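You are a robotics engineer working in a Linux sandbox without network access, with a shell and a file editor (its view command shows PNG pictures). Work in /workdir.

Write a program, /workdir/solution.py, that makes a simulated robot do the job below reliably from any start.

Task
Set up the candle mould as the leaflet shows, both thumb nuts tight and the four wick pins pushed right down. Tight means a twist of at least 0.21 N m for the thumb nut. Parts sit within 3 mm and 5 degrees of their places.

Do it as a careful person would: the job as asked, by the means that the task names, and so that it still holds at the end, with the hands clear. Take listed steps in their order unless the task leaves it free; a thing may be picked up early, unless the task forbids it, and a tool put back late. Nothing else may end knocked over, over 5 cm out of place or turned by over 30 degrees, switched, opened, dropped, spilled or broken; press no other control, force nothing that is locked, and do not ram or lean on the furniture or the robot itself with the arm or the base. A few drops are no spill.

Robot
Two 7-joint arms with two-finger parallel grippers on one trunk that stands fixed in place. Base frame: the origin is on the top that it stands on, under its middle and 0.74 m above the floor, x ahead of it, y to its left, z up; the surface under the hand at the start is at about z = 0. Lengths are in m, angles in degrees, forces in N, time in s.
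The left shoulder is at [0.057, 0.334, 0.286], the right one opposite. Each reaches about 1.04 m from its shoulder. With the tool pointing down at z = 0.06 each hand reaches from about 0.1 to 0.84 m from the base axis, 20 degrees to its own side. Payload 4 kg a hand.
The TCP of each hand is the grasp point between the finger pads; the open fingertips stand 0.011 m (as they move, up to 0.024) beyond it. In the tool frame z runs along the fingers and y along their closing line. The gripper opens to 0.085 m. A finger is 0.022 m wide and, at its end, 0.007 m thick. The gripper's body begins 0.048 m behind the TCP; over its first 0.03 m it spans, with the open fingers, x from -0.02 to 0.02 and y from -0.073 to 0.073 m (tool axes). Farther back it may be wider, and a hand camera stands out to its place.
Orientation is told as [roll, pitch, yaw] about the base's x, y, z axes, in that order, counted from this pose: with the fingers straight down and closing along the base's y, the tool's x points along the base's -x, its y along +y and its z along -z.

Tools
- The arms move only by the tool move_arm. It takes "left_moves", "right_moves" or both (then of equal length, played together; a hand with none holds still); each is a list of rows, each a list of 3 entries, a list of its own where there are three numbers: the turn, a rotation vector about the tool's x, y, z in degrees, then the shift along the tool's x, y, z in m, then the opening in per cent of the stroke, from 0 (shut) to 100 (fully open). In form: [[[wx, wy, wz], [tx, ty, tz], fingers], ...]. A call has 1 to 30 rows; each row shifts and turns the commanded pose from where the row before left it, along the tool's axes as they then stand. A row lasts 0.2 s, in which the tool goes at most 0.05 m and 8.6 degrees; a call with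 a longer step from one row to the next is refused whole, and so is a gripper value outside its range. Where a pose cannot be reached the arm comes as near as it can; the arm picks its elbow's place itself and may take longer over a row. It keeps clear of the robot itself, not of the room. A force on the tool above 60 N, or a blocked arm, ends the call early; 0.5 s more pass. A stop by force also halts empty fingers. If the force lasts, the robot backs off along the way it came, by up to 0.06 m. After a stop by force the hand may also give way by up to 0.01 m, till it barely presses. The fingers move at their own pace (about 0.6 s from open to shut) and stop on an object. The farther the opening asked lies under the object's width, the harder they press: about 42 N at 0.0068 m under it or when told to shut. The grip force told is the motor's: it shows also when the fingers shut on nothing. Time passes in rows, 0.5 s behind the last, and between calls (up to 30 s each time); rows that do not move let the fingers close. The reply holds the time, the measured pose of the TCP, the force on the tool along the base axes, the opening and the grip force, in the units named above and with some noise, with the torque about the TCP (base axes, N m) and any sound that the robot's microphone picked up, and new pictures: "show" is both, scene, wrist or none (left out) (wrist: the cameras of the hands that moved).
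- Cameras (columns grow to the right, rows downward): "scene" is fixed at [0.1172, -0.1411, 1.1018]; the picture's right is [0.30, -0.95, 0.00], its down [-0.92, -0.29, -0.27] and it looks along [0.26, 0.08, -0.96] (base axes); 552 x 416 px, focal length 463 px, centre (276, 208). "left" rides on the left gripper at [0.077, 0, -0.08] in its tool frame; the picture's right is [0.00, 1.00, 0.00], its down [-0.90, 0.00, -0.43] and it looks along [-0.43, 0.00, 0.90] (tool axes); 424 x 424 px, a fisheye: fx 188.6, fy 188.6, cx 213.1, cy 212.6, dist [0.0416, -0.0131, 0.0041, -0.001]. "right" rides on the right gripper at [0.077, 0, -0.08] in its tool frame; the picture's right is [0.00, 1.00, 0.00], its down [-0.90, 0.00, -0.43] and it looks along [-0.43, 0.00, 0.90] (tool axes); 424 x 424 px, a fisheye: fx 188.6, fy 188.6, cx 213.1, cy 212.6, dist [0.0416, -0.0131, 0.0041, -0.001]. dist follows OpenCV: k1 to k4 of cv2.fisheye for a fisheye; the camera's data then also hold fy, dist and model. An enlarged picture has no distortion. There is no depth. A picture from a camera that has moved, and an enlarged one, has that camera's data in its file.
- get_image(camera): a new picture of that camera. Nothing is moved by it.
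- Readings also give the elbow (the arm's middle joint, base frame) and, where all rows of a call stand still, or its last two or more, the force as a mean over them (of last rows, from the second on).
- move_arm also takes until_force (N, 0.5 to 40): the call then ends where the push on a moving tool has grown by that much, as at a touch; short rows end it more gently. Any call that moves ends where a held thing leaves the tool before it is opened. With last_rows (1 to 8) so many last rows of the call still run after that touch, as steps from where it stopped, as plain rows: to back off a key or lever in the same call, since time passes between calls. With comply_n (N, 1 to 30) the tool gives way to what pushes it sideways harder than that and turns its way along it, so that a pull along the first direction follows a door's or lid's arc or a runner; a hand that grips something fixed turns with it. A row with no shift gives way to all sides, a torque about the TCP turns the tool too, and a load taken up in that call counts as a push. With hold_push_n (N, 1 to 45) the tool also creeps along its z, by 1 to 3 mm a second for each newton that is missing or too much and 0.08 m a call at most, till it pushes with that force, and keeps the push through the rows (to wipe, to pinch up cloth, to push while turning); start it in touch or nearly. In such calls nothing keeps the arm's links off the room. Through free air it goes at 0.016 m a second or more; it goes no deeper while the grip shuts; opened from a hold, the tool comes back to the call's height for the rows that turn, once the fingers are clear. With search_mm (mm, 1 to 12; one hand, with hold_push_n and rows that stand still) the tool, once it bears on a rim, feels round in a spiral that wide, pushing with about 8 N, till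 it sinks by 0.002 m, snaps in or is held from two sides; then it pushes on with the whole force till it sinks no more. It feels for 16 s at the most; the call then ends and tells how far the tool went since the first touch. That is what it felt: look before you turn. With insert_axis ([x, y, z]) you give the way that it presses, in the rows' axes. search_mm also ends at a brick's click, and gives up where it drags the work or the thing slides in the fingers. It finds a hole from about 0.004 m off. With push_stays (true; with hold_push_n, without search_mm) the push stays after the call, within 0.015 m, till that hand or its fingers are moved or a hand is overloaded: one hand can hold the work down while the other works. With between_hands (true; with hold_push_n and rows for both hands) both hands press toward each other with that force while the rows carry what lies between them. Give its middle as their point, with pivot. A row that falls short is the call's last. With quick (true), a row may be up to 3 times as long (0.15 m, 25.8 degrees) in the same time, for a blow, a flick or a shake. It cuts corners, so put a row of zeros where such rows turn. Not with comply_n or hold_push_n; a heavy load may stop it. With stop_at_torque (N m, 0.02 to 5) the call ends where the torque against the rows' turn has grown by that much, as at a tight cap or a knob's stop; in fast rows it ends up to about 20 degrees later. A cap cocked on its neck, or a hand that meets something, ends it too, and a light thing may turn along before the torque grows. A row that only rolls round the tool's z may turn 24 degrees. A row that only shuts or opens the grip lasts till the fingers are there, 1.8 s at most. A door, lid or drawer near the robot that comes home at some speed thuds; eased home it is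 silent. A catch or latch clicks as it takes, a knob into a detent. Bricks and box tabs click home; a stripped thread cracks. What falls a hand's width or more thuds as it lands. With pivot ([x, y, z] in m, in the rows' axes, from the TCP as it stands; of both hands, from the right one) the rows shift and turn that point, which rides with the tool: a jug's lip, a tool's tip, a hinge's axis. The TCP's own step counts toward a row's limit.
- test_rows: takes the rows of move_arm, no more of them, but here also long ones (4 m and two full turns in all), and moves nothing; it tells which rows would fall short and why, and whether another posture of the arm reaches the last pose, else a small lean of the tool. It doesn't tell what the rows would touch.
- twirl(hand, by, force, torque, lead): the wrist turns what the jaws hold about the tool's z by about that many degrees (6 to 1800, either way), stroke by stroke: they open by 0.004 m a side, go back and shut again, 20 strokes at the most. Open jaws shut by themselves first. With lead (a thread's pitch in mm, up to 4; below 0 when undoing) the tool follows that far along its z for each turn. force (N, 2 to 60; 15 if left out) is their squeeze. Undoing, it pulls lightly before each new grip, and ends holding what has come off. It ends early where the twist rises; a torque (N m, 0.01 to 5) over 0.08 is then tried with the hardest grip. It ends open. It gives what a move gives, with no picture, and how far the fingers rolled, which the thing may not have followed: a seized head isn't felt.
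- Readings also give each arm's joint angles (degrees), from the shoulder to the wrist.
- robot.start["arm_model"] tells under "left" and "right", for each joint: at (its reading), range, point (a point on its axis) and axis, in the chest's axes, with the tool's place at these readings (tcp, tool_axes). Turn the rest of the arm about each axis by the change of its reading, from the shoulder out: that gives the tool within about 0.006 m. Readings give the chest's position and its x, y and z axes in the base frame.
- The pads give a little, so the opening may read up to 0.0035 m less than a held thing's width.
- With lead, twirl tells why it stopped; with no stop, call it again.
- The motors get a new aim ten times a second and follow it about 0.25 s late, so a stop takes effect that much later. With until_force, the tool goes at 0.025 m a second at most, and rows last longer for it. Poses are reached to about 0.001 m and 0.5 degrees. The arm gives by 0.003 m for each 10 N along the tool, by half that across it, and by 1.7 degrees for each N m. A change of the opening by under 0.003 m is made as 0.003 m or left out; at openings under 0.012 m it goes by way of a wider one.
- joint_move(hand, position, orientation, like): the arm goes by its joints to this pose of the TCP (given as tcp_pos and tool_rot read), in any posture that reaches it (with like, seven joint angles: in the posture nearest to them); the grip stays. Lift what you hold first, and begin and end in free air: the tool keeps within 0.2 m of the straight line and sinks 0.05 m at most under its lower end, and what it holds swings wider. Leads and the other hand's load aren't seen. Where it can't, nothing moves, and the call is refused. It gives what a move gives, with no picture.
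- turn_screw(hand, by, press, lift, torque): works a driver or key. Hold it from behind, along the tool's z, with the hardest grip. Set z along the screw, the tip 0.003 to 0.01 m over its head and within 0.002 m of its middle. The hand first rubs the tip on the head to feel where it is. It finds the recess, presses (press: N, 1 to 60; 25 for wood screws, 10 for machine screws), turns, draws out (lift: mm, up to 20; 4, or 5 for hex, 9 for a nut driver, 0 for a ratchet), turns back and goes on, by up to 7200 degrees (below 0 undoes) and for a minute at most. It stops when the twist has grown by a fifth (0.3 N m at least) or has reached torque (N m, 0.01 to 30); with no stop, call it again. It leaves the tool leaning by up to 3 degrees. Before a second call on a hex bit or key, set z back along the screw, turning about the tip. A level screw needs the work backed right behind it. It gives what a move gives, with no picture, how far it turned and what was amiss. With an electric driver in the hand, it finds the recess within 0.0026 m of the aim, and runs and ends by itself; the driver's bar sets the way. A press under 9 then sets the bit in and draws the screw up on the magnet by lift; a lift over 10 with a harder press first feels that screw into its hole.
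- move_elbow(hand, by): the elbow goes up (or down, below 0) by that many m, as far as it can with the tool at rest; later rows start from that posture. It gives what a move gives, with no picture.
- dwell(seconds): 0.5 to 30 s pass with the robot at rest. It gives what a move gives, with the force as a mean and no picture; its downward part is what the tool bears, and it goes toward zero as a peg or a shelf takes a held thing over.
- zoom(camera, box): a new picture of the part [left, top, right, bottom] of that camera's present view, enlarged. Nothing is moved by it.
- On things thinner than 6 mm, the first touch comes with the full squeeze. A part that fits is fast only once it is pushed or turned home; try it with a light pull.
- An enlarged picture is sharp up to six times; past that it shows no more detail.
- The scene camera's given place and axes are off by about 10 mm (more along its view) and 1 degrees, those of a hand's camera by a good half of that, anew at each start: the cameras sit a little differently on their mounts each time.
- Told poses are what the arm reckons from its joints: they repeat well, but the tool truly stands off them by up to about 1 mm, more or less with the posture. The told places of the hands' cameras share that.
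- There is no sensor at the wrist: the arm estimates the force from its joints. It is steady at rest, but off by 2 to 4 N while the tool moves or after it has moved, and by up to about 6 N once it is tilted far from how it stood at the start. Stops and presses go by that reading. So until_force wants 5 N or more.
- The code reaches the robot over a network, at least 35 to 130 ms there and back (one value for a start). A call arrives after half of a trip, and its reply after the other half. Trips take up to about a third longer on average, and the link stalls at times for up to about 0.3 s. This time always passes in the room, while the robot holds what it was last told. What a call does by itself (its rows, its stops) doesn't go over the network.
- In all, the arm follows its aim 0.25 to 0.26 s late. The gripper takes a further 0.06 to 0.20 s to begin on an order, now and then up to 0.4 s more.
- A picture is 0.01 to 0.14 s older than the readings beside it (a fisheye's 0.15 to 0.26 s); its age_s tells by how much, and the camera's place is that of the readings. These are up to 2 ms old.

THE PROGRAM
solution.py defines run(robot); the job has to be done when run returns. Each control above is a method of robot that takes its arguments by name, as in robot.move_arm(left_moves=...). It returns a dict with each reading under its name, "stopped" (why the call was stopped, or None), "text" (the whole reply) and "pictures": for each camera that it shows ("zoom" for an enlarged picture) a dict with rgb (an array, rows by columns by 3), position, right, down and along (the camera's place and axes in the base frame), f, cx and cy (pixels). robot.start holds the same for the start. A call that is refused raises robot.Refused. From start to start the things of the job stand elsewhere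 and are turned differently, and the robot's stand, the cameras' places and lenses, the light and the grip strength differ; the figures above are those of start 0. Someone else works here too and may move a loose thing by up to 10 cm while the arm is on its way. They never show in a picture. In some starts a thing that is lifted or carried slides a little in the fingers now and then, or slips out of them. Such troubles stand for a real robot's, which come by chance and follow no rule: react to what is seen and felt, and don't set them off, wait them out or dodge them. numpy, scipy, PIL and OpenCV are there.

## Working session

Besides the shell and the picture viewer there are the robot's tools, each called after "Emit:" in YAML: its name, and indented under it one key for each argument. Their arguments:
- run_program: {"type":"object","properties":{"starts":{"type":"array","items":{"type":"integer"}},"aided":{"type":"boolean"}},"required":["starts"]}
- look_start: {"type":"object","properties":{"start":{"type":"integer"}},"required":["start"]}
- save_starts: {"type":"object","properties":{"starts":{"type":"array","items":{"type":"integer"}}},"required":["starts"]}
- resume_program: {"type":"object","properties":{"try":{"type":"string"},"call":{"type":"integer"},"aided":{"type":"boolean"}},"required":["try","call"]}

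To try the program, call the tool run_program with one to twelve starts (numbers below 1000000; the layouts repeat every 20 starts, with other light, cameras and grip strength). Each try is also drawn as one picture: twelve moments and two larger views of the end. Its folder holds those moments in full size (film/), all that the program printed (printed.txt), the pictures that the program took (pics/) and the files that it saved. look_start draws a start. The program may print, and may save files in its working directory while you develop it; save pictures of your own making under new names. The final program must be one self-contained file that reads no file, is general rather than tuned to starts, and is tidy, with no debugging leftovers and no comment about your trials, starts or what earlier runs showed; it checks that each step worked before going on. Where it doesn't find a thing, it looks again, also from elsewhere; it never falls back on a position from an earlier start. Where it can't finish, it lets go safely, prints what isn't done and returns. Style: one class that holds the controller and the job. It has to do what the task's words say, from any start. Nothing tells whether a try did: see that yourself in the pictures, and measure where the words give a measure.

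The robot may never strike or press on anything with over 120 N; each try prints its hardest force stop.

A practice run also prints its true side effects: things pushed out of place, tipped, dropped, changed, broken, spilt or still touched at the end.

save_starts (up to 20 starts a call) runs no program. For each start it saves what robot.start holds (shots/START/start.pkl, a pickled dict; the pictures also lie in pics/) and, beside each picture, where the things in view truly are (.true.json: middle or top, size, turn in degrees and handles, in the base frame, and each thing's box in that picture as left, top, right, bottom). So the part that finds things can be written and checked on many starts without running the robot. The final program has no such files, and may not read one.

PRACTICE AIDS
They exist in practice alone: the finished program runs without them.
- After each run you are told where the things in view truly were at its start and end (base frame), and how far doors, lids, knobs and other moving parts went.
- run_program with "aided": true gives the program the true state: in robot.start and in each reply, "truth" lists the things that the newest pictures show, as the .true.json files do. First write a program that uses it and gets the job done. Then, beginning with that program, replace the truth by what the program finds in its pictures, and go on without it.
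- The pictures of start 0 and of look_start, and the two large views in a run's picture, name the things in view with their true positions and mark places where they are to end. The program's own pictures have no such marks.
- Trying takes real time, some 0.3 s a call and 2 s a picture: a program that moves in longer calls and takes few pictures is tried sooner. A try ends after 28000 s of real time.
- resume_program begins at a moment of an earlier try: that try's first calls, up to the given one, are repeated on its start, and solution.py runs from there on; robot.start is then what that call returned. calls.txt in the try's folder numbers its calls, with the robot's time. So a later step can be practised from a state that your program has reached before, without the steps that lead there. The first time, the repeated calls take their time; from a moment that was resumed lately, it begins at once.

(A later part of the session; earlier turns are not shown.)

```bash
cd /workdir && ls && wc -l src/*.py dev/*.py && cat build.sh
```

```text
build.sh
dev
pics
runs
shots
solution.py
src
start0
t_truth.py
v
   405 src/a_vision.py
    37 src/b1_map.py
   293 src/b2_survey.py
   418 src/c_control.py
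   655 src/d_job.py
    35 dev/ba.py
    74 dev/ctl0.py
    91 dev/d_explore.py
    36 dev/ex1.py
    22 dev/ex2.py
    46 dev/ex3.py
    65 dev/lib0.py
    31 dev/live.py
    65 dev/mock.py
    13 dev/mont.py
    50 dev/off.py
    22 dev/stats.py
     7 dev/sv.py
    20 dev/t1.py
    15 dev/t10.py
     7 dev/t11.py
    12 dev/t12.py
    10 dev/t13.py
    18 dev/t14.py
    26 dev/t15.py
    20 dev/t16.py
    15 dev/t17.py
    16 dev/t18.py
    20 dev/t19.py
    51 dev/t2.py
    60 dev/t20.py
    10 dev/t21.py
    29 dev/t3.py
    25 dev/t4.py
    11 dev/t5.py
    11 dev/t6.py
    10 dev/t7.py
    10 dev/t7b.py
    11 dev/t8.py
    14 dev/t9.py
   138 dev/tail.py
   150 dev/vis.py
    27 dev/x_drop.py
     1 dev/x_fast.py
    42 dev/x_nut.py
  3144 total
#!/bin/sh
cat src/*.py "$@" > solution.py && python -c "import ast;ast.parse(open('solution.py').read())"
```

```bash
cd /workdir && cat src/a_vision.py
```

```text
"""Sets up the candle mould: plugs, tubes, plate, spacers, bar, thumb nuts, wick pins.

Parts are found in the hand cameras' pictures and measured by fitting their edges.
Every move is planned against a height map of the table. Poses are 4 x 4 matrices
in metres; the shapes of the parts and of the hand are given in millimetres.
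"""
from contextlib import contextmanager, suppress
from functools import lru_cache
from itertools import product
from types import SimpleNamespace as Bag

import cv2
import numpy as np
from numpy.linalg import inv, norm
from scipy.spatial import cKDTree
from scipy.spatial.transform import Rotation

MM = 0.001
DEG = np.pi / 180
UNITS = np.repeat([MM, DEG], 3)


# ---------------------------------------------------------------- geometry

def turn(vector):
    return Rotation.from_rotvec(vector).as_matrix()


def twist(rotation):
    return Rotation.from_matrix(rotation[:3, :3]).as_rotvec()


def frame(rotation=np.eye(3), place=(0, 0, 0)):
    pose = np.eye(4)
    pose[:3, :3], pose[:3, 3] = rotation, place
    return pose


def shift(x=0.0, y=0.0, z=0.0):
    return frame(place=(x, y, z))


def spin(yaw=0.0, tilt=0.0, roll=0.0):
    return frame(Rotation.from_euler('xyz', [roll, tilt, yaw], degrees=True).as_matrix())


def apply(pose, points):
    return np.asarray(points) @ pose[:3, :3].T + pose[:3, 3]


def unit(vectors):
    return vectors / (norm(vectors, axis=-1, keepdims=True) + 1e-12)


def lean(pose):
    """Angle between the pose's z axis and the vertical, in degrees."""
    return float(np.arccos(np.clip(pose[2, 2], -1, 1)) / DEG)


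def heading(pose):
    """Turn of the pose's x axis about the vertical, in degrees."""
    return np.arctan2(pose[1, 0], pose[0, 0]) / DEG


def apart(one, other):
    """Level distance between two poses."""
    return norm(one[:2, 3] - other[:2, 3])


def at_height(pose, z):
    return shift(z=z - pose[2, 3]) @ pose


DOWN = frame(np.diag([-1.0, 1.0, -1.0]))


# ------------------------------------------------------------------ shapes

def segment(start, end):
    """Points along a straight edge, each with the edge's direction."""
    start, end = np.array(start, float), np.array(end, float)
    count = max(2, int(norm(end - start) / 1.5))
    points = start + np.outer((np.arange(count) + 0.5) / count, end - start)
    return np.hstack([points, np.tile(unit(end - start), (count, 1))])


def circle(x, z, radius):
    angle = np.linspace(0, 2 * np.pi, int(20 + 4 * radius), endpoint=False)
    cos, sin = np.cos(angle), np.sin(angle)
    return np.column_stack([x + radius * cos, radius * sin, z + 0 * cos, -sin, cos, 0 * cos])


def shape(box=None, lathe=None, holes=(), lines=(), faint=()):
    """A box or a turned body (rows of height and radius) with turned holes along x.

    The body's edges at the faint heights hardly show in a picture.
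    """
    form = Bag(lathe=None, holes=[(x, np.array(rows, float)) for x, rows in holes])
    edges = [segment(*line) for line in lines]
    edges += [circle(x, z, r) for x, rows in holes for z, r in rows]
    if lathe:
        form.lathe = np.array(lathe, float)
        edges += [circle(0, z, r) for z, r in lathe if z not in faint]
        box = (2 * form.lathe[:, 1].max(),) * 2 + (lathe[-1][0],)
    elif box:
        ring = [(x * box[0] / 2, y * box[1] / 2) for x, y in ((-1, -1), (1, -1), (1, 1), (-1, 1))]
        for here, before in zip(ring, ring[-1:] + ring):
            edges += [segment(here + (z,), before + (z,)) for z in (0, box[2])]
            edges.append(segment(here + (0,), here + (box[2],)))
    form.size = np.array(box or (0, 0, 0), float)
    form.bounds = form.size * [[-0.5, -0.5, 0], [0.5, 0.5, 1]]
    form.edges, form.reach = edges, norm(np.vstack(edges)[:, :3], axis=1).max()
    return form


def corners(form, pose):
    box = np.stack(np.meshgrid(*form.bounds.T), -1).reshape(-1, 3)
    return apply(pose, box * MM)


def upside_down(kind):
    """The move that puts a part's top where its foot was."""
    return shift(z=SHAPES[kind].size[2] * MM) @ spin(0, 180)


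def solid(form, points):
    """Tells which points, all within the shape's bounds, lie in its material."""
    x, y, z = np.moveaxis(points, -1, 0)
    full = (z > 0.05) & (z < form.size[2] - 0.05)
    if form.lathe is not None:
        full &= np.hypot(x, y) < np.interp(z, *form.lathe.T) - 0.1
    for middle, rows in form.holes:
        full &= (np.hypot(x - middle, y) > np.interp(z, *rows.T) + 0.1) | (z < rows[0, 0])
    return full


def pierce(bounds, pose, points, eye):
    """Where the rays from the points to the eye enter and leave each box."""
    back = inv(pose)
    start = apply(back, points) / MM
    ray = apply(back, eye) / MM - start
    reach, ray = norm(ray, axis=1), unit(ray) + 1e-9
    steps = (bounds[..., None, :] - start) / ray
    near = np.maximum(steps.min(-3).max(-1), 0.4)
    far = np.minimum(steps.max(-3).min(-1), reach)
    return start, ray, near, far


def hides(form, pose, points, eye):
    start, ray, near, far = pierce(form.bounds, pose, points, eye)
    hit = far > near
    steps = near[hit, None] + np.outer((far - near)[hit], np.linspace(0, 1, 32) ** 1.5)
    hit[hit] = solid(form, start[hit, None] + ray[hit, None] * steps[..., None]).any(1)
    return hit


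def silhouette(form, eye):
    """The side lines of a turned body as seen from the eye (in the shape's frame)."""
    lines = []
    rows = [] if form.lathe is None else form.lathe
    for (z0, r0), (z1, r1) in zip(rows, rows[1:]):
        ratio = (r0 + (r1 - r0) * (eye[2] - z0) / (z1 - z0)) / (norm(eye[:2]) + 1e-9)
        if z1 - z0 > 2 and abs(ratio) < 0.95:
            for angle in np.arctan2(eye[1], eye[0]) + np.arccos(ratio) * np.array([-1, 1]):
                cos, sin = np.cos(angle), np.sin(angle)
                lines.append(segment((r0 * cos, r0 * sin, z0), (r1 * cos, r1 * sin, z1)))
    return lines


CELLS = (-90, -30, 30, 90)
RODS = (-137.5, 137.5)
LONG = ('plate', 'bar')
REVERSIBLE = ('tube', 'spacer')
SHAPES = {
    'base': shape((320, 85, 20), holes=[(x, [(12, 20.5), (18, 20.5), (20, 22.4)]) for x in CELLS]),
    'rod': shape(lathe=[(0, 4), (145.3, 4), (146.5, 2.9)]),
    'plug': shape(lathe=[(0, 18.8), (1.2, 20), (14, 20), (14.01, 16.5), (21.8, 16.7), (26, 14.3)], faint=(0, 21.8),
                  holes=[(0, [(0, 2.1), (13, 1.8), (26, 12.2)])]),
    'tube': shape(lathe=[(0, 20), (90, 20)], holes=[(0, [(0, 17), (89.2, 17)])]),
    'plate': shape((305, 54, 13), holes=[(x, [(7.7, 15.8), (13, 20.9)]) for x in CELLS]
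                   + [(x, [(11, 4.4), (13, 6.35)]) for x in RODS]),
    'spacer': shape(lathe=[(0, 10), (20, 10)], holes=[(0, [(19, 4.5), (20, 5.5)])]),
    'bar': shape((305, 20, 10), holes=[(x, [(6.5, 1.9), (10, 5.25)]) for x in CELLS]
                 + [(x, [(8, 4.5), (10, 6.5)]) for x in RODS]),
    'nut': shape(lathe=[(0, 8), (4, 8), (4.01, 15), (16, 15)], holes=[(0, [(4, 4.2), (16, 4.2)])]),
    'pin': shape(lathe=[(0, 1.5), (136, 1.5), (136.01, 6.8), (154.5, 6.8)]),
}


# ---------------------------------------------------------------- the hand

def fingertip(width):
    """How far the fingertips stand beyond the TCP at this opening (mm)."""
    return np.sqrt(57.5 ** 2 - (width / 2 - 5.6) ** 2) - 33


def finger_pads(width):
    """The edges of the finger pads that the hand's own camera sees."""
    end = fingertip(width) + 0.4
    root = end - 37.4
    lines = []
    for side in (-1, 1):
        face, seam, back = (side * (width / 2 + depth) for depth in (0.05, 1.6, 6.68))
        lines += [((11, y, root + 1), (11, y, end - 6)) for y in (face, seam, back)]
        lines += [((-11, face, root + 1), (-11, face, end - 6)), ((11, seam, root), (11, back, root)),
                  ((10, face, root), (-10, face, root)), ((5, face, end), (-5, face, end))]
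    return shape(lines=lines)


def finger_boxes(width):
    """Boxes round the fingers, their links and the front of the gripper's body."""
    end, half = fingertip(width), width / 2
    rows = [(11, half, half + 7, end - 38, end), (11.5, half + 7, half + 13, end - 38, end - 6)]
    levels = np.linspace(end - 38, -66, 5)
    outer = np.linspace(half + 32, 62 + width / 7, 5)
    inner = np.linspace(half, 0, 5)
    rows += [(19.5, inner[k + 1], outer[k + 1], levels[k + 1], levels[k]) for k in range(4)]
    rows += [(19.5, 0, outer[-1], -95, -66), (20, 0, 38, -80, -48)]
    return np.array([[[-x, min(side * a, side * b), z0], [x, max(side * a, side * b), z1]]
                     for x, a, b, z0, z1 in rows for side in (-1, 1)])


@lru_cache(maxsize=32)
def hand_points(width):
    """Points on the hand's outside, in metres in the tool frame."""
    others = [[[-55, -19, -120], [-30, 19, -79]], [[30, -20, -125], [99, 20, -79]],
              [[-45, -46, -165], [80, 46, -138]]]
    points = []
    for low, high in list(finger_boxes(width)) + others:
        axes = [np.linspace(a, b, int((b - a) / 5) + 2) for a, b in zip(low, high)]
        grid = np.stack(np.meshgrid(*axes), -1).reshape(-1, 3)
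        points.append(grid[((grid == low) | (grid == high)).any(1)])
    for z in np.arange(-80, -360, -8):
        radius = np.interp(-z, [80, 100, 165, 170, 280, 300], [30, 38, 38, 46, 46, 52])
        points += [circle(0, z, r)[::4, :3] for r in (radius, radius - 6)]
    return np.vstack(points) * MM


# ------------------------------------------------------------------ vision

def camera_pose(picture):
    left, _, right = np.linalg.svd(np.column_stack([picture['right'], picture['down'], picture['along']]))
    return frame(left @ right, picture['position'])


def make_view(picture, pose):
    """A picture, taken from this pose, with its colour gradients and their noise."""
    smooth = cv2.GaussianBlur(picture['rgb'].astype(np.float32), (0, 0), 1.0)
    gx, gy = (cv2.Sobel(smooth, cv2.CV_32F, *order, scale=16) for order in ((1, 0), (0, 1)))
    noise = max(32.0, float(np.median(np.sqrt((gx ** 2 + gy ** 2).sum(2)))))
    return Bag(pose=pose, f=picture['f'], centre=np.array([picture['cx'], picture['cy']]) - 0.5, dist=None,
               rgb=np.uint8(smooth), gx=np.int16(gx), gy=np.int16(gy), noise=noise)


def project(view, points):
    ray = (points - view.pose[:3, 3]) @ view.pose[:3, :3]
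    if view.dist is None:
        return view.centre + view.f * ray[..., :2] / np.maximum(ray[..., 2:], 1e-4)
    angle = np.arctan2(norm(ray[..., :2], axis=-1), ray[..., 2])
    radius = view.f * angle * np.polyval([*view.dist[::-1], 1], angle ** 2)
    return view.centre + unit(ray[..., :2]) * radius[..., None]


def sample(image, pixels):
    flat = pixels.reshape(-1, 2).astype(np.float32)
    table = np.pad(flat, ((0, 512 - len(flat) % 512), (0, 0))).reshape(-1, 512, 2)
    values = cv2.remap(image, table, None, cv2.INTER_LINEAR).reshape((-1,) + image.shape[2:])
    return values[:len(flat)].reshape(pixels.shape[:-1] + image.shape[2:])


def in_sight(view, points, screens=()):
    """Tells which points lie in the picture and are hidden by neither hand nor screens."""
    eye, pixels = view.pose[:3, 3], project(view, points)
    seen = ((pixels > 3) & (pixels < np.array(view.rgb.shape[1::-1]) - 4)).all(1)
    if view.boxes is not None:
        _, _, near, far = pierce(view.boxes, view.tool, points[seen], eye)
        seen[seen] = (far < near).all(0)
    for form, pose in screens:
        seen[seen] = ~hides(form, pose, points[seen], eye)
    return seen


def sight(view, parts, pivot, screens=()):
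    """The edge points that the parts should show in the view; a fit moves them about pivot."""
    eye, rows = view.pose[:3, 3], []
    for form, pose in parts:
        for edge in form.edges + silhouette(form, apply(inv(pose), eye) / MM):
            rows.append(np.column_stack([apply(pose, edge[:, :3] * MM), edge[:, 3:] @ pose[:3, :3].T,
                                         np.full(len(edge), len(rows))]))
    rows = np.vstack(rows)
    cells = np.column_stack([project(view, rows[:, :3]) // 4, rows[:, 6]])
    rows = rows[np.unique(cells, axis=0, return_index=True)[1]]
    rows = rows[abs((unit(eye - rows[:, :3]) * rows[:, 3:6]).sum(1)) < 0.98]
    rows = rows[in_sight(view, rows[:, :3], [*parts, *screens])]
    back = inv(pivot)
    found = Bag(view=view, pivot=pivot, points=apply(back, rows[:, :3]), along=rows[:, 3:6] @ back[:3, :3].T)
    if len(rows) > 8:
        pixels, normal, _ = edge_pixels(found, np.eye(4))
        near = cKDTree(pixels).query(pixels, 8)[1]
        gap = abs(((pixels[near] - pixels[:, None]) * normal[:, None]).sum(2))
        parallel = abs((normal[near] * normal[:, None]).sum(2)) > 0.9
        close = norm(pixels[near] - pixels[:, None], axis=2) < 8
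        clear = ~(close & parallel & (gap < 3) & (rows[near, 6] != rows[:, None, 6])).any(1)
        found.points, found.along = found.points[clear], found.along[clear]
    return found


def edge_pixels(seen, change):
    """Pixels, edge normals and the pixels' derivatives by a further shift and turn."""
    pose = seen.pivot @ change
    points = apply(pose, seen.points)
    pixels = project(seen.view, points)
    by_shift = np.stack([(project(seen.view, points + 1e-5 * axis) - pixels) / 1e-5
                         for axis in pose[:3, :3].T], -1)
    along = unit(np.einsum('nij,nj->ni', by_shift, seen.along))
    slope = np.concatenate([by_shift, np.cross(seen.points[:, None], by_shift)], -1)
    return pixels, along[:, ::-1] * [-1, 1], slope


def find_edges(view, pixels, normal, reach):
    """Offset along each normal to the likeliest edge within reach, and its weight."""
    half = int(np.ceil(reach)) + 1
    steps = np.arange(-half, half + 1.0)
    along = normal[:, ::-1] * [1, -1]
    probes = (pixels[:, None, None] + steps[:, None, None] * normal[:, None, None]
              + np.array([[-1.5], [0], [1.5]]) * along[:, None, None])
    gx, gy = sample(view.gx, probes).mean(2), sample(view.gy, probes).mean(2)
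    across, lengthwise = (norm(gx * way[:, None, :1] + gy * way[:, None, 1:], axis=2)
                          for way in (normal, along))
    before, here, after = across[:, :-2], across[:, 1:-1], across[:, 2:]
    peak = (here >= before) & (here > after) & (here > 1.6 * view.noise) & (here > 2 * lengthwise[:, 1:-1])
    best = (peak * np.sqrt(here) * np.exp(-2 * (steps[1:-1] / half) ** 2)).argmax(1)
    before, here, after, peak = (a[np.arange(len(best)), best] for a in (before, here, after, peak))
    fine = np.clip(0.5 * (before - after) / (before - 2 * here + after - 1e-9), -0.5, 0.5)
    return steps[1:-1][best] + fine, peak * here ** 2 / (here ** 2 + (3 * view.noise) ** 2)


def edge_field(view, blur):
    """The picture's edge directions as double-angle vectors of length 0 to 1."""
    gx, gy = np.float32(view.gx), np.float32(view.gy)
    xx, yy, xy = (np.einsum('ijk,ijk->ij', a, b) for a, b in ((gx, gx), (gy, gy), (gx, gy)))
    energy = xx + yy + (3 * view.noise) ** 2
    return cv2.GaussianBlur(np.dstack([(xx - yy) / energy, 2 * xy / energy]), (0, 0), blur)


def search(sights, spans, steps):
    """Tries a grid of shifts and turns; returns the one whose edges agree best."""
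    axes = [np.arange(-round(span / step), round(span / step) + 1) * step for span, step in zip(spans, steps)]
    grid = np.stack(np.meshgrid(*axes), -1).reshape(-1, 6).astype(np.float32)
    score = -1e-3 * norm(grid / steps, axis=1)
    for seen in sights:
        if len(seen.points):
            pixels, normal, slope = (np.float32(a[::len(a) // 160 + 1]) for a in edge_pixels(seen, np.eye(4)))
            blur = max(0.5, 0.5 * np.median(abs(slope[..., :3]).max((1, 2))) * steps[0])
            probes = pixels + (grid @ slope.reshape(-1, 6).T).reshape(len(grid), -1, 2)
            doubled = np.column_stack([normal[:, 0] ** 2 - normal[:, 1] ** 2, 2 * normal.prod(1)])
            score += sample(edge_field(seen.view, blur), probes).reshape(len(grid), -1) @ doubled.ravel()
    best = grid[score.argmax()]
    return frame(turn(best[3:]), best[:3])


def fit(sights, sigmas, offset=np.eye(4), reaches=(1.5, 1.0, 0.6, 0.6)):
    """Robust fit of the edges. The pivot already lies by offset from where it was expected."""
    sights = [seen for seen in sights if len(seen.points)]
    change, prior = np.eye(4), np.asarray(sigmas, float) ** -2
    if not sights:
        return Bag(change=change, match=0.0, count=0)
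    for reach in reaches:
        rows = []
        for seen in sights:
            pixels, normal, slope = edge_pixels(seen, change)
            span = max(2.0, reach * MM * np.median(norm(slope[..., :3], axis=2)))
            rows.append(np.column_stack([np.einsum('ni,nij->nj', normal, slope),
                                         *find_edges(seen.view, pixels, normal, span),
                                         np.full(len(pixels), span / 4)]))
        rows = np.vstack(rows)
        slope, (gap, weight, scale) = rows[:, :6], rows[:, 6:].T
        moved = np.concatenate([(offset @ change)[:3, 3], twist(offset @ change)])
        step = np.zeros(6)
        for widen in (3, 2, 1, 1, 1, 1):
            trust = weight / (1 + ((gap - slope @ step) / (scale * widen)) ** 2) / 4
            step = np.linalg.solve(slope.T @ (slope * trust[:, None]) + np.diag(prior),
                                   slope.T @ (trust * gap) - prior * moved)
        change = change @ frame(turn(step[3:]), step[:3])
    good = (weight > 0) & (abs(gap - slope @ step) < 2 * scale)
    return Bag(change=change, match=good.mean(), count=int(good.sum()))


def measure(views, parts, pivot, sigmas, spans=None, screens=()):
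    """Where the rigid group of parts, given in the pivot's frame, really is.

    sigmas and spans hold three shifts in mm and three turns in degrees along the pivot's axes.
    """
    def sights(pose):
        return [sight(view, [(form, pose @ place) for form, place in parts], pose, screens) for view in views]

    offset = np.eye(4)
    if spans is not None:
        size = max(max(norm(place[:3, 3]) / MM, form.reach) for form, place in parts)
        step = max(1.0, max(spans[:3]) / 14)
        steps = np.array([step, step, 2 * step] + [step / max(size, 20) / DEG] * 3)
        offset = search(sights(pivot), np.array(spans) * UNITS, steps * UNITS)
    result = fit(sights(pivot @ offset), np.array(sigmas) * UNITS, offset)
    result.pose = pivot @ offset @ result.change
    return result
```

```bash
cd /workdir && cat src/b1_map.py src/b2_survey.py
```

```text
# ------------------------------------------------------------- the workplace

MAP_CORNER, MAP_STEP, MAP_SIZE = np.array([-0.45, -1.0]), 0.002, (750, 1050)


def map_cells(points):
    """Row and column of the height map under each point."""
    cells = np.rint((points[..., :2] - MAP_CORNER) / MAP_STEP).astype(int)
    return np.clip(cells, 0, np.array(MAP_SIZE) - 1)


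def raise_map(heights, points, top):
    """Raises the map to top within the points' outline."""
    cells = map_cells(points)
    low, high = cells.min(0), cells.max(0) + 1
    mask = np.zeros(high - low, np.uint8)
    cv2.fillConvexPoly(mask, cv2.convexHull((cells - low)[:, ::-1].astype(np.int32)), 1)
    patch = heights[low[0]:high[0], low[1]:high[1]]
    np.maximum(patch, mask * np.float32(top), out=patch)


def body_points(form, pose):
    """Points along a shape's edges."""
    return apply(pose, np.vstack(form.edges)[::2, :3] * MM)


def widen(heights, margin):
    """The map with every obstacle grown by margin (mm), or shrunk if that is below 0."""
    size = 2 * round(abs(margin) * MM / MAP_STEP) + 1
    disc = np.uint8(np.hypot(*np.indices((size, size)) - size // 2) <= size // 2 + 0.3)
    return (cv2.dilate if margin > 0 else cv2.erode)(heights, disc)


def is_clear(heights, points):
    return bool((points[:, 2] > heights[tuple(map_cells(points).T)] - MM / 2).all())


# -------------------------------------------------------------- the survey

# What marks a part from above: a colour, the height at which it shows, the size of the patch that
# has it (length and width, or inner and outer radius) and the height of its foot, all in mm; then
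# the patch's full contrast with its border.
LOOKS = {
    'base': Bag(colour='dark', height=20, face=(320, 85), foot=0, full=0.3),
    'plate': Bag(colour='blue', height=20, face=(305, 54), foot=7, full=0.14),
    'bar': Bag(colour='yellow', height=20, face=(305, 20), foot=12, full=0.14),
    'pin': Bag(colour='dark', height=154, face=(0, 6), foot=6, full=0.45),
    'tube': Bag(colour='dark', height=90, face=(0, 15), foot=0, full=0.9),
    'plug': Bag(colour='red', height=18, face=(0, 19), foot=0, full=0.18),
    'nut': Bag(colour='yellow', height=15, face=(0, 14), foot=0, full=0.14),
    'spacer': Bag(colour='light', height=20, face=(5, 10), foot=0, full=0.4),
}
MAP_POINTS = np.dstack([*(np.indices(MAP_SIZE) * MAP_STEP + MAP_CORNER[:, None, None]), np.zeros(MAP_SIZE)])
BALL = unit(np.delete(np.indices((3, 3, 3)).reshape(3, -1).T - 1.0, 13, axis=0))


def fill_outline(mask, pixels):
    cv2.fillConvexPoly(mask, cv2.convexHull(np.rint(pixels).astype(np.int32)), 1)


def map_pixels(view):
    """Where each cell of the map lies in the picture."""
    return cv2.resize(np.float32(project(view, MAP_POINTS[2::5, 2::5])), MAP_SIZE[::-1])


def around(pose, radius):
    """The cells of the map within radius (m) of the pose."""
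    return np.hypot(MAP_POINTS[..., 0] - pose[0, 3], MAP_POINTS[..., 1] - pose[1, 3]) < radius


def make_chart(whole, tiles, limbs):
    """All that the camera sees from one place past its hand and the limbs, laid out on the map."""
    hidden = np.zeros(whole.rgb.shape[:2], np.uint8)
    for box in whole.boxes:
        fill_outline(hidden, project(whole, corners(Bag(bounds=box), whole.tool)))
    for centre in limbs:
        if apply(inv(whole.pose), centre)[2] > 0.06:
            fill_outline(hidden, project(whole, centre + BALL * 0.05))
    pixels = map_pixels(whole)
    seen = (sample(cv2.dilate(hidden, np.ones((7, 7))), pixels) == 0) \
        & (norm(pixels - whole.centre, axis=2) < 0.98 * whole.centre.min())
    rgb = sample(np.float32(whole.rgb), pixels)
    rgb /= np.median(rgb[seen & around(whole.pose, 0.4)], axis=0)
    for tile in sorted(tiles, key=lambda tile: tile.f):
        pixels = map_pixels(tile)
        inside = seen & ((pixels > 1) & (pixels < len(tile.rgb) - 2)).all(2)
        if inside.any():
            patch = sample(np.float32(tile.rgb), pixels[inside])
            rgb[inside] = patch * np.median(rgb[inside] / (patch + 1), axis=0)
    red, green, blue = np.moveaxis(rgb, 2, 0)
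    total = red + green + blue + 0.1
    light = np.log(total / 3)
    colours = dict(red=(red - 2 * green + blue) / total, yellow=(green - blue) / total,
                   blue=(blue - red) / total, light=light, dark=-light)
    return Bag(eye=whole.pose[:3, 3], whole=whole, tiles=tiles, seen=seen.astype(np.uint8), colours=colours)


def raised(chart, image, height):
    """A chart's image as it falls on the level plane at this height (m)."""
    scale = 1 - height / chart.eye[2]
    row, column = (chart.eye[:2] - MAP_CORNER) / MAP_STEP * (1 - scale)
    return cv2.warpAffine(image, np.array([[scale, 0, column], [0, scale, row]]), MAP_SIZE[::-1])


def round_candidates(charts, kind):
    """The places that best show the part's patch of colour, in two charts if possible."""
    look = LOOKS[kind]
    inner, outer = look.face
    x, y = (np.indices((23, 23)) - 11) * MAP_STEP / MM
    radius, sector = np.hypot(x, y), np.arctan2(y, x) // (np.pi / 2) % 4
    masks = [(radius >= inner) & (radius <= outer)] + [radius < inner - 1] * (inner > 0)
    masks += [(radius >= outer + 2) & (radius <= outer + 6) & (sector == k) for k in range(4)]
    scores = []
    for chart in charts:
        image = raised(chart, chart.colours[look.colour].clip(-1, 1), look.height * MM)
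        face, *rest = (cv2.filter2D(image, -1, np.float32(mask / mask.sum())) for mask in masks)
        contrast = face - (np.max(rest, axis=0) + np.mean(rest, axis=0)) / 2
        seen = cv2.erode(raised(chart, chart.seen, look.height * MM), np.ones((outer + 7,) * 2))
        scores.append(cv2.dilate(contrast.clip(0) * seen, np.ones((3, 3))))
    second, best = np.sort(scores, axis=0)[-2:]
    score, found = cv2.blur(0.3 * best + 0.7 * second, (3, 3)), []
    while len(found) < 12 and score.max() > look.full / 3:
        cell = np.unravel_index(score.argmax(), MAP_SIZE)
        found.append(Bag(kind=kind, pose=shift(*MAP_POINTS[cell]), contrast=score[cell]))
        cv2.circle(score, (int(cell[1]), int(cell[0])), outer + 3, 0, -1)
    return found


def long_candidates(charts, kind):
    """The places and turns that best show the part's strip of colour."""
    look, step, side = LOOKS[kind], 4 * MM, 480
    seen = [raised(chart, chart.seen, look.height * MM) for chart in charts]
    images = [raised(chart, chart.colours[look.colour], look.height * MM) for chart in charts]
    count = np.sum(seen, axis=0)
    image = (np.multiply(images, seen).sum(0) / np.maximum(count, 1)).clip(0, 3 * look.full) * (count > 1)
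    image = cv2.blur(np.float32(np.dstack([image, count < 2])), (3, 3))
    length, width = (int(size * MM / step) // 2 for size in look.face)
    found = []
    for yaw in range(0, 180, 2):
        grid = shift(x=0.3) @ spin(yaw) @ shift(-side * step / 2, -side * step / 2)
        to_map = np.column_stack([grid[:2, :2] * step, grid[:2, 3] - MAP_CORNER]) / MAP_STEP
        turned, unseen = cv2.split(cv2.warpAffine(image, to_map[::-1], (side, side), borderValue=(0, 1),
                                                  flags=cv2.INTER_LINEAR | cv2.WARP_INVERSE_MAP))
        flank, end = cv2.blur(turned + unseen, (2 * length + 1, 3)), cv2.blur(turned + unseen, (7, 2 * width + 1))
        border = [np.roll(flank, way * (width + 2), 0) for way in (-1, 1)]
        border += [np.roll(end, way * (length + 4), 1) for way in (-1, 1)]
        score = (cv2.blur(turned, (2 * length + 1, 2 * width + 1))
                 - (np.max(border, axis=0) + np.mean(border, axis=0)) / 2)
        score[cv2.blur(unseen, (2 * length + 1, 2 * width + 1), borderType=cv2.BORDER_REPLICATE) > 0.1] = 0
        y, x = np.unravel_index(score.argmax(), score.shape)
        found.append(Bag(kind=kind, pose=grid @ shift(x * step, y * step), contrast=score[y, x]))
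    found.sort(key=lambda thing: -thing.contrast)
    return [thing for k, thing in enumerate(found) if thing.contrast > look.full / 3
            and all(apart(thing.pose, other.pose) > 0.08 for other in found[:k])][:3]


def group(kind):
    """The shapes that make up a thing, in its own frame."""
    rods = [(SHAPES['rod'], shift(x * MM, 0, 0.02)) for x in RODS] * (kind == 'base')
    return [(SHAPES[kind], np.eye(4))] + rods


def hub(thing):
    """A level frame at the middle of where the thing is gripped."""
    size = SHAPES[thing.kind].size[2]
    return shift(*apply(thing.pose, (0, 0, (size - 9 if thing.kind == 'pin' else size / 2) * MM)))


def bodies(things):
    return [(form, thing.pose @ place) for thing in things for form, place in group(thing.kind)]


def underside(kind, pose):
    """Height of the part's lowest point."""
    form = SHAPES[kind]
    if form.lathe is None:
        return corners(form, pose)[:, 2].min()
    return pose[2, 3] + (form.lathe @ (pose[2, 2], -np.sin(lean(pose) * DEG))).min() * MM


def confirm(charts, thing, parts, screens):
    """Fits a candidate's edges in the nearest charts; sets its pose and the evidence for it."""
    look, long = LOOKS[thing.kind], SHAPES[thing.kind].lathe is None
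    thing.pose = at_height(thing.pose, look.foot * MM)
    spots = apply(at_height(thing.pose, look.height * MM), np.outer((0, -0.1, 0.1) if long else (0,), (1, 0, 0)))
    sigmas = {'plate': (8, 8, 6, 8, 2, 5), 'bar': (8, 8, 2, 1, 1, 5),
              'base': (8, 8, 0.3, 0.002, 0.002, 5)}.get(thing.kind, (5, 5, 0.3, 0.1, 0.1, 0.01))
    fits = []
    for chart in sorted(charts, key=lambda chart: norm(chart.eye - spots[0])):
        tiles = [tile for tile in chart.tiles if in_sight(tile, spots).any()]
        shown = raised(chart, chart.seen, look.height * MM)[tuple(map_cells(spots).T)].any()
        if tiles and shown and len(fits) < 3:
            tiles.sort(key=lambda tile: abs(project(tile, spots) - len(tile.rgb) / 2).max())
            found = thing
            for spans in ((28, 14, 0, 0, 0, 10), (5, 4, 0, 0, 0, 1.5)) if long else ((6, 6, 0, 0, 0, 0),):
                found = measure(tiles[:3 if long else 1], parts, found.pose, sigmas, spans, screens)
            fits.append(found)
    fits = sorted([found for found in fits if found.count >= 8], key=lambda found: -found.match)[:2]
    fits = [found for found in fits if apart(found.pose, fits[0].pose) < 0.007]
    if fits:
        pose = frame(fits[0].pose[:3, :3], np.mean([found.pose[:3, 3] for found in fits], axis=0))
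        thing.pose = shift(z=max(0, -underside(thing.kind, pose))) @ pose
    thing.match = np.mean([found.match for found in fits]) if fits else 0.0 if long else 0.5
    thing.evidence = min(1, thing.contrast / look.full) + thing.match
    return thing


def overlaps(thing, other):
    """Tells whether the thing's middle lies within the other one's outline."""
    place = apply(inv(other.pose), thing.pose[:3, 3])[:2] / MM
    return bool((abs(place) < SHAPES[other.kind].size[:2] / 2 + 4).all())


def in_rack(pin, pins):
    """Tells whether another pin stands beside this one at the rack's pitch."""
    return any(abs(apart(pin.pose, other.pose) - 0.039) < 0.006 for other in pins)


def find_things(charts, kind, count, known=()):
    """Up to count things of this kind that stand or lie as they are laid out, apart from the known ones."""
    candidates = (long_candidates if SHAPES[kind].lathe is None else round_candidates)(charts, kind)
    candidates = [confirm(charts, thing, group(kind), bodies(known)) for thing in candidates
                  if not any(overlaps(thing, other) for other in known)]
    found = []
    for thing in candidates:
        thing.askew = False
        if kind == 'pin' and not in_rack(thing, [other for other in [*candidates, *known] if other.kind == kind]):
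            thing.evidence -= 0.5
    for thing in sorted(candidates, key=lambda thing: -thing.evidence):
        if thing.evidence > (1.7 if kind == 'nut' else 1.2) and not any(overlaps(thing, other) for other in found):
            found.append(thing)
    return found[:count]


def tipped(kind, slopes, step):
    """Poses of a turned part that touches the table, tipped by the slopes, at turns of step degrees."""
    poses = [spin(yaw, slope) for slope in slopes
             for yaw in range(0, 180 if kind in REVERSIBLE and slope == 90 else 360, step)]
    return [shift(z=-underside(kind, pose)) @ pose for pose in poses]


def lying_poses(kind, step):
    return tipped(kind, {'plug': (90, 112), 'pin': (87.8,)}.get(kind, (90,)), step)


def identify(views, kind, place, floor, screens):
    """The part that the views show near this place, or None; something may bear it up to the floor's height."""
    def refine(pose, askew, *searches):
        found = Bag(pose=hub(Bag(kind=kind, pose=pose)))
        part, yaw = inv(found.pose) @ pose, 8 * np.sin(lean(pose) * DEG) + 0.01
        sigmas = (9, 9, 5, 8, 8, yaw) if askew else (9, 9, 0.3, 0.1, 0.1, yaw)
        for spans in searches:
            found = measure(views, [(SHAPES[kind], part)], found.pose, sigmas, spans and (*spans, yaw), screens)
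        score = found.count * (1.6 - 0.6 / max(found.match, 0.1)) * (0.85 if askew else 1)
        return Bag(kind=kind, pose=found.pose @ part, askew=askew, match=found.match, count=found.count, score=score)

    def start(rest, height):
        return shift(*(place[:2] - hub(Bag(kind=kind, pose=rest))[:2, 3]), height) @ rest

    rests = [shift(z=LOOKS[kind].foot * MM)] + [upside_down(kind)] * (kind in ('plug', 'nut')) + lying_poses(kind, 15)
    fits = [refine(start(rest, 0), False, (28, 28, 0, 0, 0), None) for rest in rests if floor < 0.01]
    if not any(found.match > 0.75 and found.count > 40 for found in fits):
        rests += tipped(kind, (25, 55, 150), 45) if kind in ('plug', 'nut') else []
        rough = [refine(start(rest, floor), True, (28, 28, 0, 0, 0)) for rest in rests]
        rough.sort(key=lambda found: -found.count * found.match)
        fits += [refine(found.pose, True, (3, 3, 10, 12, 12), None, None) for found in rough[:6]]
    fits = [found for found in fits if found.match > 0.6 and found.count > 25 and underside(kind, found.pose) > -0.004]
    return max(fits, key=lambda found: found.score, default=None)


def blob_places(charts, kind, blobs):
    """For each blob of a part's size, the place in it that most looks like a fallen part of this kind."""
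    seen = np.array([raised(chart, chart.seen, 0.012) for chart in charts])
    colour = sum(raised(chart, chart.colours[LOOKS[kind].colour], 0.012) * mask for chart, mask in zip(charts, seen))
    colour = cv2.blur(np.float32(colour / np.maximum(seen.sum(0), 1)), (7, 7))
    count, labels, sizes, _ = cv2.connectedComponentsWithStats(np.uint8(blobs))
    masks = (labels == k for k in range(1, count) if 40 < sizes[k, cv2.CC_STAT_AREA] < 3000)
    return [MAP_POINTS[mask].mean(0) if kind == 'tube' else MAP_POINTS[mask][colour[mask].argmax()] for mask in masks]


LEAFLET = shape(lines=[((0, -211, 0), (0, 211, 0)), ((145, -211, 268), (145, 211, 268))]
                + [((0, y, 0), (145, y, 268)) for y in (-211, 211)])
WALL = shape(lines=[((0, -900, 0), (0, 700, 0))])


def find_furniture(charts, pins):
    """The lower edges of the leaflet, which stands beside the pin rack, and of the wall behind it."""
    places = np.array([pin.pose[:2, 3] for pin in pins])
    across = np.linalg.svd(places - places.mean(0))[2][1]
    across *= np.sign(across[0])
    leaflet = shift(*places.mean(0)) @ spin(np.arctan2(across[1], across[0]) / DEG) @ shift(0.09, 0.3)
    views = [chart.whole for chart in charts]
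    fits = [Bag(pose=leaflet @ shift(y=side)) for side in (-0.1, 0, 0.1)]
    for spans in ((70, 70, 0, 0, 0, 10), (20, 20, 0, 0, 0, 2)):
        fits = [measure(views, [(LEAFLET, np.eye(4))], found.pose, (30, 30, 0.1, 0.01, 0.01, 3), spans) for found in fits]
    leaflet = max(fits, key=lambda found: found.match).pose
    wall = leaflet @ shift(x=0.21)
    for spans in ((60, 0, 0, 0, 0, 8), (14, 0, 0, 0, 0, 1)):
        wall = measure(views, [(WALL, np.eye(4))], wall, (30, 0.1, 0.1, 0.01, 0.01, 3), spans).pose
    return leaflet, wall


def clutter_heights(charts, outlines):
    """Heights of everything that all charts show as not being bare table, but for the outlined bodies;
    and where some chart does show bare table."""
    masks = []
    for chart in charts:
        known = np.zeros(MAP_SIZE, np.uint8)
        for points in outlines:
            drop = chart.eye[2] / np.maximum(chart.eye[2] - points[:, 2:], 0.05)
            fill_outline(known, ((chart.eye + (points - chart.eye) * drop)[:, 1::-1] - MAP_CORNER[::-1]) / MAP_STEP)
        open_view = (cv2.dilate(known, np.ones((7, 7))) == 0) & (cv2.erode(chart.seen, np.ones((7, 7))) > 0)
        light = cv2.blur(chart.colours['light'], (3, 3))
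        busy = cv2.morphologyEx(light, cv2.MORPH_GRADIENT, np.ones((3, 3))) > 0.14
        for colour in ('red', 'yellow', 'blue'):
            busy |= cv2.blur(chart.colours[colour], (3, 3)) > 0.07
        busy = cv2.morphologyEx(np.uint8(busy & open_view), cv2.MORPH_CLOSE, np.ones((13, 13)))
        busy = cv2.dilate(busy, np.ones((4, 4)))
        masks.append(np.uint8(busy + 64 * (open_view & (busy == 0))))
    heights, standing, bare = np.zeros(MAP_SIZE, np.float32), None, None
    for height in np.arange(0.004, 0.29, 0.008):
        votes = np.array([raised(chart, mask, height) for chart, mask in zip(charts, masks)])
        if standing is None:
            ground = np.uint8((votes.max(0) == 1) & (votes.sum(0) > 1))
            standing, bare = cv2.morphologyEx(ground, cv2.MORPH_OPEN, np.ones((7, 7))) > 0, votes.max(0) > 1
        standing &= cv2.dilate(np.uint8(votes.max(0) == 1), np.ones((5, 5))) > 0
        heights[standing] = height + 0.004
    return heights, bare
```

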